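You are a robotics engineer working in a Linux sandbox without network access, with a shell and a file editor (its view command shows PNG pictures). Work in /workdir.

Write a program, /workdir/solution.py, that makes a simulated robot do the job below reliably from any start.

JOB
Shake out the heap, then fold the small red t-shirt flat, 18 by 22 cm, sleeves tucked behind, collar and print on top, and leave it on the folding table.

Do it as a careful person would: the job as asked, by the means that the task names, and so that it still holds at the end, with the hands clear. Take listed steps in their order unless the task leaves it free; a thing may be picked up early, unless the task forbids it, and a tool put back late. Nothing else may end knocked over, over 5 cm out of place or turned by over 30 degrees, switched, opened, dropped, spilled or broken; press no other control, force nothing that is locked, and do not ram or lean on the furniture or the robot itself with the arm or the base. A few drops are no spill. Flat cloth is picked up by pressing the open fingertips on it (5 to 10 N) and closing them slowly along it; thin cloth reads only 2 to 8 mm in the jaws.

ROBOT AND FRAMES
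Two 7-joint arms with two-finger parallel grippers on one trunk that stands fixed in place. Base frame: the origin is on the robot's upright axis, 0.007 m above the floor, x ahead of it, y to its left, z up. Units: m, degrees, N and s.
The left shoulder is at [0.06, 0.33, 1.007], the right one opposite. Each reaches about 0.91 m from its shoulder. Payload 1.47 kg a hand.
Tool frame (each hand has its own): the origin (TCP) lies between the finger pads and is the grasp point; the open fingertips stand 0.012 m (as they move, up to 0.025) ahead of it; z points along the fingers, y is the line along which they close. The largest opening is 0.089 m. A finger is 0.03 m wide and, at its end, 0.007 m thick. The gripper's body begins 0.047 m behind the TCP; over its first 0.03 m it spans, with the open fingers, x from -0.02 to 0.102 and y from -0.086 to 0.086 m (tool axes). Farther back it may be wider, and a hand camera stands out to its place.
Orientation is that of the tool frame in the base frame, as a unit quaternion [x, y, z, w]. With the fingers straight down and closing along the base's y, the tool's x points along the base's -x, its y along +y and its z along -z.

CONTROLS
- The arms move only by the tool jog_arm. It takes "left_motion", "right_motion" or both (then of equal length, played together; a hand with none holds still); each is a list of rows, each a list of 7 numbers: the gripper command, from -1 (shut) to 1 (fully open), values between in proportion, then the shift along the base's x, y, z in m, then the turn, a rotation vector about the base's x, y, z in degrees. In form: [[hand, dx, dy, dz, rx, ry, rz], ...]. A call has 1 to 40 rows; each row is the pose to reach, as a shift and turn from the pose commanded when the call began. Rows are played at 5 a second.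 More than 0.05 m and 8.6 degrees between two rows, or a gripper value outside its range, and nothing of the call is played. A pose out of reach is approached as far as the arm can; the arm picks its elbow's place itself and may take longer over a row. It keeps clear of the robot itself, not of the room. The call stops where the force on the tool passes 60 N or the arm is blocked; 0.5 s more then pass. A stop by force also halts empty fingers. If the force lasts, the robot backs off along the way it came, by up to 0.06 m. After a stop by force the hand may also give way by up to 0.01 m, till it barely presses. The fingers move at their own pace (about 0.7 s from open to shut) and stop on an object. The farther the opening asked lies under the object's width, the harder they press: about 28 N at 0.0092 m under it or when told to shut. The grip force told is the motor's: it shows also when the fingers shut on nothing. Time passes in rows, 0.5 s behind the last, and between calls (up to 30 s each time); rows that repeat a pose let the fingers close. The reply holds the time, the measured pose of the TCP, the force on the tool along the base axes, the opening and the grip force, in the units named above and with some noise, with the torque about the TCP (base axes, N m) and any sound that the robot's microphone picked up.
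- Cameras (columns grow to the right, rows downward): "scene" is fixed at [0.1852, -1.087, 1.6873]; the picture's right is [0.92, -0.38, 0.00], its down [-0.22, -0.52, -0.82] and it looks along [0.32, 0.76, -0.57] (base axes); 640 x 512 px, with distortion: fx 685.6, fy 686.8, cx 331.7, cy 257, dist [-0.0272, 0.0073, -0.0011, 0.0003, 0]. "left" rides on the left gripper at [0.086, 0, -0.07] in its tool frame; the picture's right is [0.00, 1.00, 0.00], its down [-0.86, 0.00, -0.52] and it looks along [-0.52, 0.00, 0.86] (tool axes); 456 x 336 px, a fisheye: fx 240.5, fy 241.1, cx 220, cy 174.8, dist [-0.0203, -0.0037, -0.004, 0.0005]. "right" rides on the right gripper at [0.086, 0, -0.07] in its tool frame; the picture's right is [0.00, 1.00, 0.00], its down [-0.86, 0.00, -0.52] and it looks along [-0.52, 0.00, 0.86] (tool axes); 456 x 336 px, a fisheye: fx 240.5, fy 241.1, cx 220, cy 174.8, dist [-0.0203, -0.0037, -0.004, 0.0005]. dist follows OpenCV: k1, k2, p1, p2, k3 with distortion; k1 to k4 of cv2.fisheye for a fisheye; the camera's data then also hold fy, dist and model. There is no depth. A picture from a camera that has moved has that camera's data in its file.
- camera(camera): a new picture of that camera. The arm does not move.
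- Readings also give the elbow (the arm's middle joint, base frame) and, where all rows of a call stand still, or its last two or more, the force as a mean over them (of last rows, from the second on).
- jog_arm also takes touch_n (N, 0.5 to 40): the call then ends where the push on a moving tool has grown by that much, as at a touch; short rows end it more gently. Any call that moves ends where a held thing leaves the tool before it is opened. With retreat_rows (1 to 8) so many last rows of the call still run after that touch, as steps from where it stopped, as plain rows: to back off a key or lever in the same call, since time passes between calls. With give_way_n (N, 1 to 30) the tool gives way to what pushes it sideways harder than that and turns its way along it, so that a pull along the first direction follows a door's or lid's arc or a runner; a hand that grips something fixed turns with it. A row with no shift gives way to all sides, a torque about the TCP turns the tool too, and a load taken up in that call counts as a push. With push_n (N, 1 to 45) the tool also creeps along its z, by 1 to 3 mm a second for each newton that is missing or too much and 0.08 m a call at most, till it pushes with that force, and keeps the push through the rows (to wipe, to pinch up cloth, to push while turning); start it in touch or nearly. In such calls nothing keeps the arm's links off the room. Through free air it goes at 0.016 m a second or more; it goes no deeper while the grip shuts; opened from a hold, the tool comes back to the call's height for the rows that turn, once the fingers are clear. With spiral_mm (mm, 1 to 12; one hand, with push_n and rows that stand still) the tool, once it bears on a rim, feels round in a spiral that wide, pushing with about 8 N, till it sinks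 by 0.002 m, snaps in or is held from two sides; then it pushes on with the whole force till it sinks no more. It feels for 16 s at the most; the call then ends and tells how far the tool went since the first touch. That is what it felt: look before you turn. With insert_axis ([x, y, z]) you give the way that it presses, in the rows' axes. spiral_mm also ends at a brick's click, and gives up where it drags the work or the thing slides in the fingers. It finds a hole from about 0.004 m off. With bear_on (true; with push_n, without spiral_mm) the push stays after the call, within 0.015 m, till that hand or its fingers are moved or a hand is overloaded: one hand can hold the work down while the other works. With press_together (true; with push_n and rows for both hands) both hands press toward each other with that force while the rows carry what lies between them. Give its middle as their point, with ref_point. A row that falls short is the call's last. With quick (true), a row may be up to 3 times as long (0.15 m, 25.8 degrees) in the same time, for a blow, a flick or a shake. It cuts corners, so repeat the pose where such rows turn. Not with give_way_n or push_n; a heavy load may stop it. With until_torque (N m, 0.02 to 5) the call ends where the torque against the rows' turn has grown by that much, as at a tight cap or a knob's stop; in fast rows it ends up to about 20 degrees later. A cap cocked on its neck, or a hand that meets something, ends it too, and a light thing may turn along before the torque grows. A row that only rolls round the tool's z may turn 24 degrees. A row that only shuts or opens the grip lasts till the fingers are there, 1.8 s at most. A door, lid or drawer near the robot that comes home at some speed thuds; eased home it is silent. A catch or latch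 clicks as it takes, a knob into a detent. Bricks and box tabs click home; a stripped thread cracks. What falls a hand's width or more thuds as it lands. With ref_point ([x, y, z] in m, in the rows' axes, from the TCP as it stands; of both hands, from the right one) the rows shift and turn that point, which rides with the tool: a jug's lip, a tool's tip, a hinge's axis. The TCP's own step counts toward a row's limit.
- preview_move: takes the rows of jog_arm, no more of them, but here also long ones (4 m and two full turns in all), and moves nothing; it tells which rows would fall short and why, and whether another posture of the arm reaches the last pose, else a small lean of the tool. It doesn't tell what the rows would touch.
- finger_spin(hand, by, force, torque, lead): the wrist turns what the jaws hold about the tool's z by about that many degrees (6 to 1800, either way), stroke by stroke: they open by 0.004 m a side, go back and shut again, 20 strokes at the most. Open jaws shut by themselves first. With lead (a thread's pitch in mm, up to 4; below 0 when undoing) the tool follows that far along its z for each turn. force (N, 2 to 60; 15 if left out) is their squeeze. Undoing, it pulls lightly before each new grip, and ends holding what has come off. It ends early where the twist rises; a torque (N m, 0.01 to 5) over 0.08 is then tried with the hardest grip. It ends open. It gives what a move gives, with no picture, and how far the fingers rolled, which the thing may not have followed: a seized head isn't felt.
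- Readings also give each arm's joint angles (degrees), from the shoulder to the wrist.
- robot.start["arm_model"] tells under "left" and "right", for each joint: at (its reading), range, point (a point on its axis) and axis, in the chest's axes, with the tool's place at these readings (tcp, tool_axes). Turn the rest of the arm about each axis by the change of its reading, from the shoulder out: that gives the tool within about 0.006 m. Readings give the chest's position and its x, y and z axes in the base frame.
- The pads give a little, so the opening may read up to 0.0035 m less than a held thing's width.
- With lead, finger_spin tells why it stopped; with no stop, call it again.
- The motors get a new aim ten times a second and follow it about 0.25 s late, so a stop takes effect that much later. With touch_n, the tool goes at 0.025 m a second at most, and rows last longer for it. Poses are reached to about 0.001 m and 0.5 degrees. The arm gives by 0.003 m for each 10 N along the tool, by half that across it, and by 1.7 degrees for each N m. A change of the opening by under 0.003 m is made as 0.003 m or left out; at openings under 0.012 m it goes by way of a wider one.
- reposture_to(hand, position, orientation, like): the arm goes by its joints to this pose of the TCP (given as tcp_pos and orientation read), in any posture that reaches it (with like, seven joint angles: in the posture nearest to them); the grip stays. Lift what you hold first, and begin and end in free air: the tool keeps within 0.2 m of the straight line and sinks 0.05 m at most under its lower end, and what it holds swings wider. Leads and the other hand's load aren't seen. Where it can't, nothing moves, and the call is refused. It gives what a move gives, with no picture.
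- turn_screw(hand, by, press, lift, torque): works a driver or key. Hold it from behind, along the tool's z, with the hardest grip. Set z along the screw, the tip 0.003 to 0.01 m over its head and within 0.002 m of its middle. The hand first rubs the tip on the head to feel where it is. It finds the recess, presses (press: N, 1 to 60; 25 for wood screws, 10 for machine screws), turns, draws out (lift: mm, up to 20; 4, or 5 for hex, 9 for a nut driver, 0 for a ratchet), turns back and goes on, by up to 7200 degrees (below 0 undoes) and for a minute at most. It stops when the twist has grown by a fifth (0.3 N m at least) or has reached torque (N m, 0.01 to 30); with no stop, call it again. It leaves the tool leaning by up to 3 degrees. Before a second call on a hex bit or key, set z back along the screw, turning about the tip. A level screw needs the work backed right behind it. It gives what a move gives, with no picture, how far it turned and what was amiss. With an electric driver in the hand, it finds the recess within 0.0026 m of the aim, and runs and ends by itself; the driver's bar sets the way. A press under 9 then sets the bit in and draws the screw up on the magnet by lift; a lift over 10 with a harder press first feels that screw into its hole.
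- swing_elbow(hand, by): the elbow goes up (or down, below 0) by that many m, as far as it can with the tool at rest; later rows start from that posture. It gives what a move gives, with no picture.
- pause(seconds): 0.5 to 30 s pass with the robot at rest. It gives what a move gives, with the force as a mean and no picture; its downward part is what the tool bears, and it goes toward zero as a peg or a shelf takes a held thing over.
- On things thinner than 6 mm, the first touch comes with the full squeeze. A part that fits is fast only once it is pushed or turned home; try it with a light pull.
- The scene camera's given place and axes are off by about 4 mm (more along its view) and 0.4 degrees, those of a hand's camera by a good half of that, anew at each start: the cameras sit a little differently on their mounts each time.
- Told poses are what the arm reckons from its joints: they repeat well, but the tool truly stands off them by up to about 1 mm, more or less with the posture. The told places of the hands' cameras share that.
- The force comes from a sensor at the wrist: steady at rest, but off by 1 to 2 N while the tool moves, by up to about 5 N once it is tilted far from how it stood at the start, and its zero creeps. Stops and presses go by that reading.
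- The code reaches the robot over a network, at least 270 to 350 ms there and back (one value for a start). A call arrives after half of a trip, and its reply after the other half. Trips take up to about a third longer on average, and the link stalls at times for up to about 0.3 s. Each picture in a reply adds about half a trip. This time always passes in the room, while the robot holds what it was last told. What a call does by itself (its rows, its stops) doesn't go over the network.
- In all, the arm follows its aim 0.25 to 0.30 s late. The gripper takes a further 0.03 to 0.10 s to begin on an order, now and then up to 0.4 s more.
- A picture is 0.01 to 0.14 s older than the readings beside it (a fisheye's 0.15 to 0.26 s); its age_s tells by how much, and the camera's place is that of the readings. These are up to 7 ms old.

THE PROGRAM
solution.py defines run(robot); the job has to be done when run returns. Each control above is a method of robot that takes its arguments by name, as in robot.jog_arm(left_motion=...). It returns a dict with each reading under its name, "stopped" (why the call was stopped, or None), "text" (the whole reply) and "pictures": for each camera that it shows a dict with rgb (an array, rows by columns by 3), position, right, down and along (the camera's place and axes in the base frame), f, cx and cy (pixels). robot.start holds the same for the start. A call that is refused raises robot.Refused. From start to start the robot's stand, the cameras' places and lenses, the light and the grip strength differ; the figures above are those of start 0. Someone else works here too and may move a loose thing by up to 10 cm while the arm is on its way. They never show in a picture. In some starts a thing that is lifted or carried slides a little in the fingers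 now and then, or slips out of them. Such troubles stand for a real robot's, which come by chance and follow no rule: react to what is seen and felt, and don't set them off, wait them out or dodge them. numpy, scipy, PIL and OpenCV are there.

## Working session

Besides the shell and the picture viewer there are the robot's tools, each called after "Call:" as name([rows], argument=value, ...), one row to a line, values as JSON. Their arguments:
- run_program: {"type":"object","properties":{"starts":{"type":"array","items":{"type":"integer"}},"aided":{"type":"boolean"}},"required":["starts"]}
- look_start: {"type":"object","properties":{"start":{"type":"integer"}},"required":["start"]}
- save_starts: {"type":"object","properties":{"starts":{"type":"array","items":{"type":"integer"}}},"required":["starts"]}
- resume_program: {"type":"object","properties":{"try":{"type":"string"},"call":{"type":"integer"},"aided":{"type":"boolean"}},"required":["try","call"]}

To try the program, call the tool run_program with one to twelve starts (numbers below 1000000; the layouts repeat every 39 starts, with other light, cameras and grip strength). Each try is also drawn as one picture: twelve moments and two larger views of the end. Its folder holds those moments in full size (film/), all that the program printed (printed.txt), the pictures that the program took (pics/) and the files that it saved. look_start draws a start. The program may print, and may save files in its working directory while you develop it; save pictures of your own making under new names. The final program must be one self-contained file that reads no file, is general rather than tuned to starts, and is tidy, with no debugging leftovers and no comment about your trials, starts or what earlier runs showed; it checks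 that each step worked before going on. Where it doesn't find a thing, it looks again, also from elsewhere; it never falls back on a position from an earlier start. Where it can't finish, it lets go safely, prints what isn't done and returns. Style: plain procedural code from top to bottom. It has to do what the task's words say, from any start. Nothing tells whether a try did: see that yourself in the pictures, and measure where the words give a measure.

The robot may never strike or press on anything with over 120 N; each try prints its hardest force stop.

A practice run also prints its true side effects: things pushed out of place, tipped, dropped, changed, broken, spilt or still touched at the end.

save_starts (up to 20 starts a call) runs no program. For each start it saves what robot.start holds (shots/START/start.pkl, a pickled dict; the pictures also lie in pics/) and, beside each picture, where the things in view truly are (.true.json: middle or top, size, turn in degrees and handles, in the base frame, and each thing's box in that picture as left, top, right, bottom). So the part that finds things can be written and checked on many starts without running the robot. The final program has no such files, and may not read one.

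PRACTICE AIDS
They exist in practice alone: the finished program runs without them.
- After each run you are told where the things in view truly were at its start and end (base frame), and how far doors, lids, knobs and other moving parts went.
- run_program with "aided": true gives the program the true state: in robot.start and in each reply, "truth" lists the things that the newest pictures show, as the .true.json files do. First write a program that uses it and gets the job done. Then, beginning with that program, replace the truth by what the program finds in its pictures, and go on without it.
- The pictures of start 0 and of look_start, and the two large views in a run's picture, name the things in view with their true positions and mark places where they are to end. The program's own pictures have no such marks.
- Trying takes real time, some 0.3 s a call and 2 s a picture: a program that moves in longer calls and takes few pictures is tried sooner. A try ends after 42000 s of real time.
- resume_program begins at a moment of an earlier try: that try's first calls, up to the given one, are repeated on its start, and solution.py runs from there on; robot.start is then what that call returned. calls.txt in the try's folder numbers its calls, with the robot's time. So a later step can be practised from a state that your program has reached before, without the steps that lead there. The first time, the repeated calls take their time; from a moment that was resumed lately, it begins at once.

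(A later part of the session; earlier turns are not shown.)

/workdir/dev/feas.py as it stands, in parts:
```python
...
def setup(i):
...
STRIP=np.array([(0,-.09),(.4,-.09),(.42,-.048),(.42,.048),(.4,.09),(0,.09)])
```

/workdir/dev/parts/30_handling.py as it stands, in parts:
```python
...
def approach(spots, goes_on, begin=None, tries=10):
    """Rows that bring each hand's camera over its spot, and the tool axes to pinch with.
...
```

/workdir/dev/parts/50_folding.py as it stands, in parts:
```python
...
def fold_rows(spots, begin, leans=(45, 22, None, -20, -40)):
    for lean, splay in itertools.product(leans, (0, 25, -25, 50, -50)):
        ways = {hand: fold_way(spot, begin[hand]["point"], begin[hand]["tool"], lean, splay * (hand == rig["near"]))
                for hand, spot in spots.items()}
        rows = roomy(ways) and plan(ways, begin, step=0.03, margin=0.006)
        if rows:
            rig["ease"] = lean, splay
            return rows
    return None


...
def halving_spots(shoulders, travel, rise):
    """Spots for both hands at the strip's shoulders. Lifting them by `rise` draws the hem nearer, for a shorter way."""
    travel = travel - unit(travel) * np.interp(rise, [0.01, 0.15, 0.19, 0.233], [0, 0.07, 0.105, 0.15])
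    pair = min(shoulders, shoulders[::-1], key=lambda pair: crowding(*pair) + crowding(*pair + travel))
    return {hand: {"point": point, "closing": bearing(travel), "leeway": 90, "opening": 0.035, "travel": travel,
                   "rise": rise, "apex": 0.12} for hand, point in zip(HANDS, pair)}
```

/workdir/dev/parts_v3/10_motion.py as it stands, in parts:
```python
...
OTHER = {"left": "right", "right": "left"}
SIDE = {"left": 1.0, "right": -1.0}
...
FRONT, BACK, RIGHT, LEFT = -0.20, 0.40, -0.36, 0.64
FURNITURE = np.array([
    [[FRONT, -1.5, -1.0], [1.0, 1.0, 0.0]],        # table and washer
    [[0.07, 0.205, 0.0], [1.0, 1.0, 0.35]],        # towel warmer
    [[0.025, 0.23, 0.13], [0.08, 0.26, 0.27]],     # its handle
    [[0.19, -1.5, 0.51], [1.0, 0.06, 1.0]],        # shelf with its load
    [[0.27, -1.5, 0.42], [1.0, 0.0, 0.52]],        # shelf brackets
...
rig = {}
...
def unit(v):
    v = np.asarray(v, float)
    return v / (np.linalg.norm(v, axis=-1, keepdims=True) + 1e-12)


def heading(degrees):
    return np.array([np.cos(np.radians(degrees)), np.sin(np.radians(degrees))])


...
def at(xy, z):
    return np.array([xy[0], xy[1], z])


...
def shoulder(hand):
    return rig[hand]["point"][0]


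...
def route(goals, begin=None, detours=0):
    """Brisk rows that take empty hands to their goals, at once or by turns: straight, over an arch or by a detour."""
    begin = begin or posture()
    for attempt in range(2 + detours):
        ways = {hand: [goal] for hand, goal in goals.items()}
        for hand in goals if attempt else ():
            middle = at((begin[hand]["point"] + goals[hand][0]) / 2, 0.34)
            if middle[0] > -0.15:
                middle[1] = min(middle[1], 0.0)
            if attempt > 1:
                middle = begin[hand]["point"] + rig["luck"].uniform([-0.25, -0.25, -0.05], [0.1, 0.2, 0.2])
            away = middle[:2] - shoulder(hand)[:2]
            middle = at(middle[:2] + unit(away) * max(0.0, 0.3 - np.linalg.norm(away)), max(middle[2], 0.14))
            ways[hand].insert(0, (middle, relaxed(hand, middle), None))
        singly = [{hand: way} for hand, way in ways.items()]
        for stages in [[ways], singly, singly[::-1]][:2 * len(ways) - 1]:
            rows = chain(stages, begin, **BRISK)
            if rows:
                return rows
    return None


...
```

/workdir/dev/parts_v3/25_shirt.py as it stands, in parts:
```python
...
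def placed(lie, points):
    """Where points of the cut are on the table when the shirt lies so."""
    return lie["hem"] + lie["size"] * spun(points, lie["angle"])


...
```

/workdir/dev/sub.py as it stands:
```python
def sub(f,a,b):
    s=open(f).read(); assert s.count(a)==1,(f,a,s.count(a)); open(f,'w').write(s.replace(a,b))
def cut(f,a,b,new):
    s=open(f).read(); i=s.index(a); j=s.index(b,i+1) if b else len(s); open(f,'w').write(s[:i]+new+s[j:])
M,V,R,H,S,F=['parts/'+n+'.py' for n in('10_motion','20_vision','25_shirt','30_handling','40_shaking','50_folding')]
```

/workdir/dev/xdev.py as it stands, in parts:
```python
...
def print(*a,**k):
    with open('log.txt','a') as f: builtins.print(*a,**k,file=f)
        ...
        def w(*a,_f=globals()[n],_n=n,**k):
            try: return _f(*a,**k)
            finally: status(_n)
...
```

```bash
cd /workdir/dev; cat > t38.py <<'E'
from feas import *
import collections,dv
N='base root rootside up4 up7 elbow elbside f27 f18 f9 wrist wside g25 g18 g11 gy+ gy- cam'.split()
ag,rg=dv.arms_gap,dv.room_gap; last={}
def arms_gap2(a,b):
    D=np.linalg.norm(a[:,None,:3]-b[:,:3],axis=2)-a[:,3:]-b[:,3]; i,j=np.unravel_index(D.argmin(),D.shape); last['arms']=N[i-len(a)]+'/'+N[j-len(b)]; return D.min()
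def room_gap2(b):
    D=np.linalg.norm(np.maximum(np.maximum(FURNITURE[:,0]-b[:,None,:3],b[:,None,:3]-FURNITURE[:,1]),0),axis=2)-b[:,3:]; i,j=np.unravel_index(D.argmin(),D.shape); last['room']=N[i]+f'/{j}'; return D.min()
dv.arms_gap,dv.room_gap=arms_gap2,room_gap2
pl=dv.plan
def plan2(*a,**k):
    r=pl(*a,**k)
    if not r: w=rig['why'][:-1]; C[sys._getframe(1).f_code.co_name+' '+' '.join(w)+' '+last.get(w[-1],'')]+=1
    return r
dv.plan=plan2
for i in(20,):
  setup(i)
  for a,yc,x0 in((-90,0.09,-.18),(-90,0.14,-.18),(90,-0.02,-.18),(90,0.03,-.18),(75,0,-.18)):
    lie=dict(angle=a,size=1,hem=np.zeros(2)); P=placed(lie,STRIP); lie['hem']=np.array([x0-P[:,0].min(),yc-placed(lie,[0.21,0])[1]])
    sp=halving_spots(placed(lie,[(0.395,0.075),(0.395,-0.075)]),-0.34*heading(a),0.01)
    C=collections.Counter()
    def go(st): C['ok' if fold_rows(sp,st,(30,None,-30)) else 'no']+=1
    approach(sp,go,tries=30)
    print(i,a,yc,C['ok'],C['no'],C.most_common(9))
E
python3 t38.py
```

```text
20 -90 0.09 0 2 [('chain arms gy+/rootside', 314), ('chain arms gy+/up4', 236), ('chain right reach ', 179), ('chain arms wside/up4', 90), ('chain arms g18/up4', 83), ('chain arms cam/wside', 31), ('chain arms g11/up4', 21), ('chain arms g25/up4', 17), ('chain arms cam/f9', 13)]
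20 -90 0.14 0 5 [('chain arms wside/up4', 243), ('chain right reach ', 198), ('chain arms g18/up4', 171), ('chain arms gy+/rootside', 153), ('chain arms gy+/up4', 40), ('chain arms cam/wside', 35), ('chain arms g25/up4', 30), ('chain left reach ', 27), ('chain arms g11/up4', 16)]
20 90 -0.02 1 36 [('chain right reach ', 352), ('fold_rows arms wside/up4', 170), ('chain right room gy-/2', 46), ('chain left reach ', 40), ('no', 36), ('fold_rows right reach ', 26), ('descent right reach ', 13), ('fold_rows arms g25/up4', 12), ('chain arms gy+/gy-', 12)]
20 90 0.03 0 0 [('chain right reach ', 832), ('chain right room gy+/2', 25), ('chain arms g25/wside', 19), ('chain right room gy+/1', 15), ('chain right room cam/2', 12), ('chain arms cam/wside', 11), ('chain arms g25/f9', 11), ('chain arms g11/wside', 10), ('chain left reach ', 10)]
20 75 0 0 49 [('chain right reach ', 353), ('fold_rows arms wside/up4', 325), ('chain right room gy-/1', 180), ('no', 49), ('fold_rows arms g25/up4', 40), ('fold_rows right reach ', 30), ('fold_rows arms wside/rootside', 11), ('descent right reach ', 7), ('chain left reach ', 7)]
```

```bash
cd /workdir/dev; python3 - <<'E'
from sub import *
sub(M,'''            away = middle[:2] - shoulder(hand)[:2]
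            middle = at(middle[:2] + unit(away) * max(0.0, 0.3 - np.linalg.norm(away)), max(middle[2], 0.14))
''','''            for either in (OTHER[hand], hand):
                away = middle[:2] - shoulder(either)[:2]
                middle = at(middle[:2] + unit(away) * max(0.0, 0.3 - np.linalg.norm(away)), max(middle[2], 0.14))
''')
sub(F,'(0, 25, -25, 50, -50)','SPLAY')
E
cat > t33.py <<'E'
from feas import *
import time,dv
i,sp_=map(int,sys.argv[1].split(',')); dv.SPLAY=(0,25,-25)[:sp_]
if 1:
    setup(i); s=SIDE[rig['far']]; t=time.time(); out=[]
    for ang,Y in((-105,-0.1),(-90,-0.1),(-75,-0.1),(75,0.08),(90,0.08),(105,0.08)):
        row=[]
        for yc in Y+0.02*np.arange(8):
            a=-s*ang; lie=dict(angle=a,size=1,hem=np.zeros(2)); P=placed(lie,STRIP); lie['hem']=np.array([-0.18-P[:,0].min(),yc-placed(lie,[0.21,0])[1]]); r='-'
            P=placed(lie,STRIP)
            if P[:,1].min()<RIGHT or ((P[:,0]>0.06)&(P[:,1]>0.195)).any(): row.append(' '); continue
            for rise,c in((0.233,'.'),(0.19,'o'),(0.01,'G')):
                sp=halving_spots(placed(lie,[(0.395,0.072),(0.395,-0.072)]),-0.34*heading(a),rise)
                if max(np.linalg.norm(x['point']+k*x['travel']-shoulder(h)[:2]) for h,x in sp.items() for k in(0,1))<0.89 and approach(sp,lambda st:fold_rows(sp,st,(30,None,-30)),tries=12): r=c
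                else: break
            row.append(r)
        out.append(f"{ang:4d} {''.join(row)}")
    open(f'/tmp/scan{i}{sp_}','w').write('\n'.join([f"{i:2d} {sp_:4.0f} {time.time()-t:4.0f}s"]+out)+'\n')
E
export OMP_NUM_THREADS=1 OPENBLAS_NUM_THREADS=1; rm -f /tmp/scan*; echo 7,1 7,3 20,1 20,3 29,1 29,3 | timeout 570 xargs -n1 -P2 python3 t33.py; paste -d'|' /tmp/scan*
```

```text
20    1  143s|20    3  167s|29    1  128s|29    3  153s| 7    1  119s| 7    3  134s
-105 -.-oo..-|-105 -.-oo..-|-105 --..o.--|-105 --..o..-|-105 ..oooooo|-105 ..oooooo
 -90 .o..oo--| -90 .o..oo--| -90 -o-.oo--| -90 oo..oo--| -90 o.oooG--| -90 oooooG--
 -75 ..oooo  | -75 .ooooo  | -75 -..ooo  | -75 -..ooo  | -75 .oooGG  | -75 ooooGG  
  75 --------|  75 --------|  75 --------|  75 --------|  75 ----.---|  75 ----.---
  90 -o.-.---|  90 -o.-..--|  90 o-ooo.--|  90 o-ooo.--|  90 .ooooo.-|  90 .ooooo.-
 105         | 105         | 105         | 105         | 105         | 105         
```

```bash
cd /workdir/dev; cat ../runs/017_start*/log.txt | grep -A1 "reposture" | grep -v '^--' | python3 -c "
import sys,re
L=sys.stdin.read().split('reposture')[1:]
for l in L:
    a=re.findall(r'\[([^\]]*)\]',l)
    if len(a)<3: continue
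    q=[round(float(x)) for x in a[0].split(',')]; r=[round(float(x)) for x in a[2].split(',')]
    print(l[1],q[1:6],'>',r[2],r[4],l.strip().split(' ',40)[-1][:30] if 'None' not in l else '',end=' | ')
"; echo; grep -h "STOPPED" ../runs/017_start*/log.txt | cut -c1-330; grep -h -B3 "lost hold" ../runs/017_start*/log.txt | cut -c1-140
```

```text
l [31, -78, 80, -149, -92] > -43 -92 blocked; the commanded pose is | l [-18, -43, 126, -92, -29] > -37 -86 blocked (forearm on something  | l [-18, -37, 127, -86, -23] > -2 0  | l [1, 46, 60, -25, 109] > 46 -25  | l [0, 25, 61, -23, 108] > 26 -24  | l [1, 28, 60, -25, 109] > 28 -24  | r [8, 51, 53, -23, 111] > 7 -15  | l [-36, 28, 125, 16, 88] > -1 0  | l [9, 29, 52, -28, 116] > 11 -25  | r [9, 28, 52, -22, 107] > 12 -19  | r [8, -126, 69, 2, 96] > -4 -8  | l [10, 58, 56, -40, 112] > 14 -30  | l [8, 42, 57, -35, 110] > 19 -31  | l [7, 36, 58, -34, 109] > 13 -30  | l [2, 49, 58, -21, 110] > 15 -20  | l [1, -34, 59, -18, 109] > -34 -19  | l [1, -33, 59, -18, 109] > -33 -18  | l [2, -36, 58, -18, 110] > -36 -18  | l [1, -28, 59, -18, 109] > -28 -18  | l [-19, -32, 68, -21, 119] > 1 -6  | l [1, 30, 59, -20, 110] > 30 -20  | r [43, 143, 122, -24, 94] > 0 0  | l [-36, 28, 123, 16, 90] > 0 0  | r [4, -28, 58, -4, 99] > -5 -7  | l [22, 135, 125, -36, 54] > 1 1  | r [3, 34, 59, -9, 99] > 10 -8  | 
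  STOPPED stopped in row 5 (right hand): the held thing left the tool; the commanded pose is now the measured one
  STOPPED stopped in row 2 (left hand): the held thing left the tool; the commanded pose is now the measured one
  STOPPED stopped in row 5 (right hand): the held thing left the tool; the commanded pose is now the measured one
  STOPPED stopped in row 5 (left hand): the arm was blocked (forearm on something outside); the commanded pose is now the measured one
  STOPPED stopped in row 5 (left hand): the arm was blocked; the commanded pose is now the measured one
111s/1517 pinch r[0.118, 0.1, 0.029]w2.0
127s/1687 pinch l[-0.144, 0.057, 0.028]w7.6 r[0.024, -0.088, 0.102]w2.0
133s/1751 stretch l[-0.112, 0.102, 0.423]w0.0 r[-0.107, -0.221, 0.425]w2.0
   HINDERED lost hold of the cloth (arms [-0.134, 0.131, 0.217])
--
156s/1990 stretch l[-0.113, 0.082, 0.424]w5.3 r[-0.108, -0.207, 0.424]w3.1
  STOPPED stopped in row 2 (left hand): the held thing left the tool; the commanded pose is now the measured one
160s/2022 stretch l[-0.114, 0.102, 0.424]w0.0 r[-0.107, -0.226, 0.425]w3.1
   HINDERED lost hold of the cloth (arms [0.025, 0.11, 0.13])
--
   side -1 [179, 109, 38, 3, 4, 235] None
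   pair 3.416 [-0.057, 0.207] [-0.043, -0.186] [[0.311, 0.231], [0.353, -0.157]]
53s/1003 pinch l[-0.057, 0.198, 0.029]w7.9 r[-0.042, -0.183, 0.03]w1.2
   HINDERED lost hold of the cloth None
--
167s/2192 pinch l[-0.18, -0.006, 0.036]w10.8 r[0.064, -0.031, 0.029]w7.9
  STOPPED stopped in row 5 (right hand): the held thing left the tool; the commanded pose is now the measured one
173s/2320 stretch l[-0.111, 0.111, 0.425]w9.1 r[-0.111, -0.229, 0.424]w0.0
   HINDERED lost hold of the cloth (left reach [-0.356, 0.065, 0.286])
```

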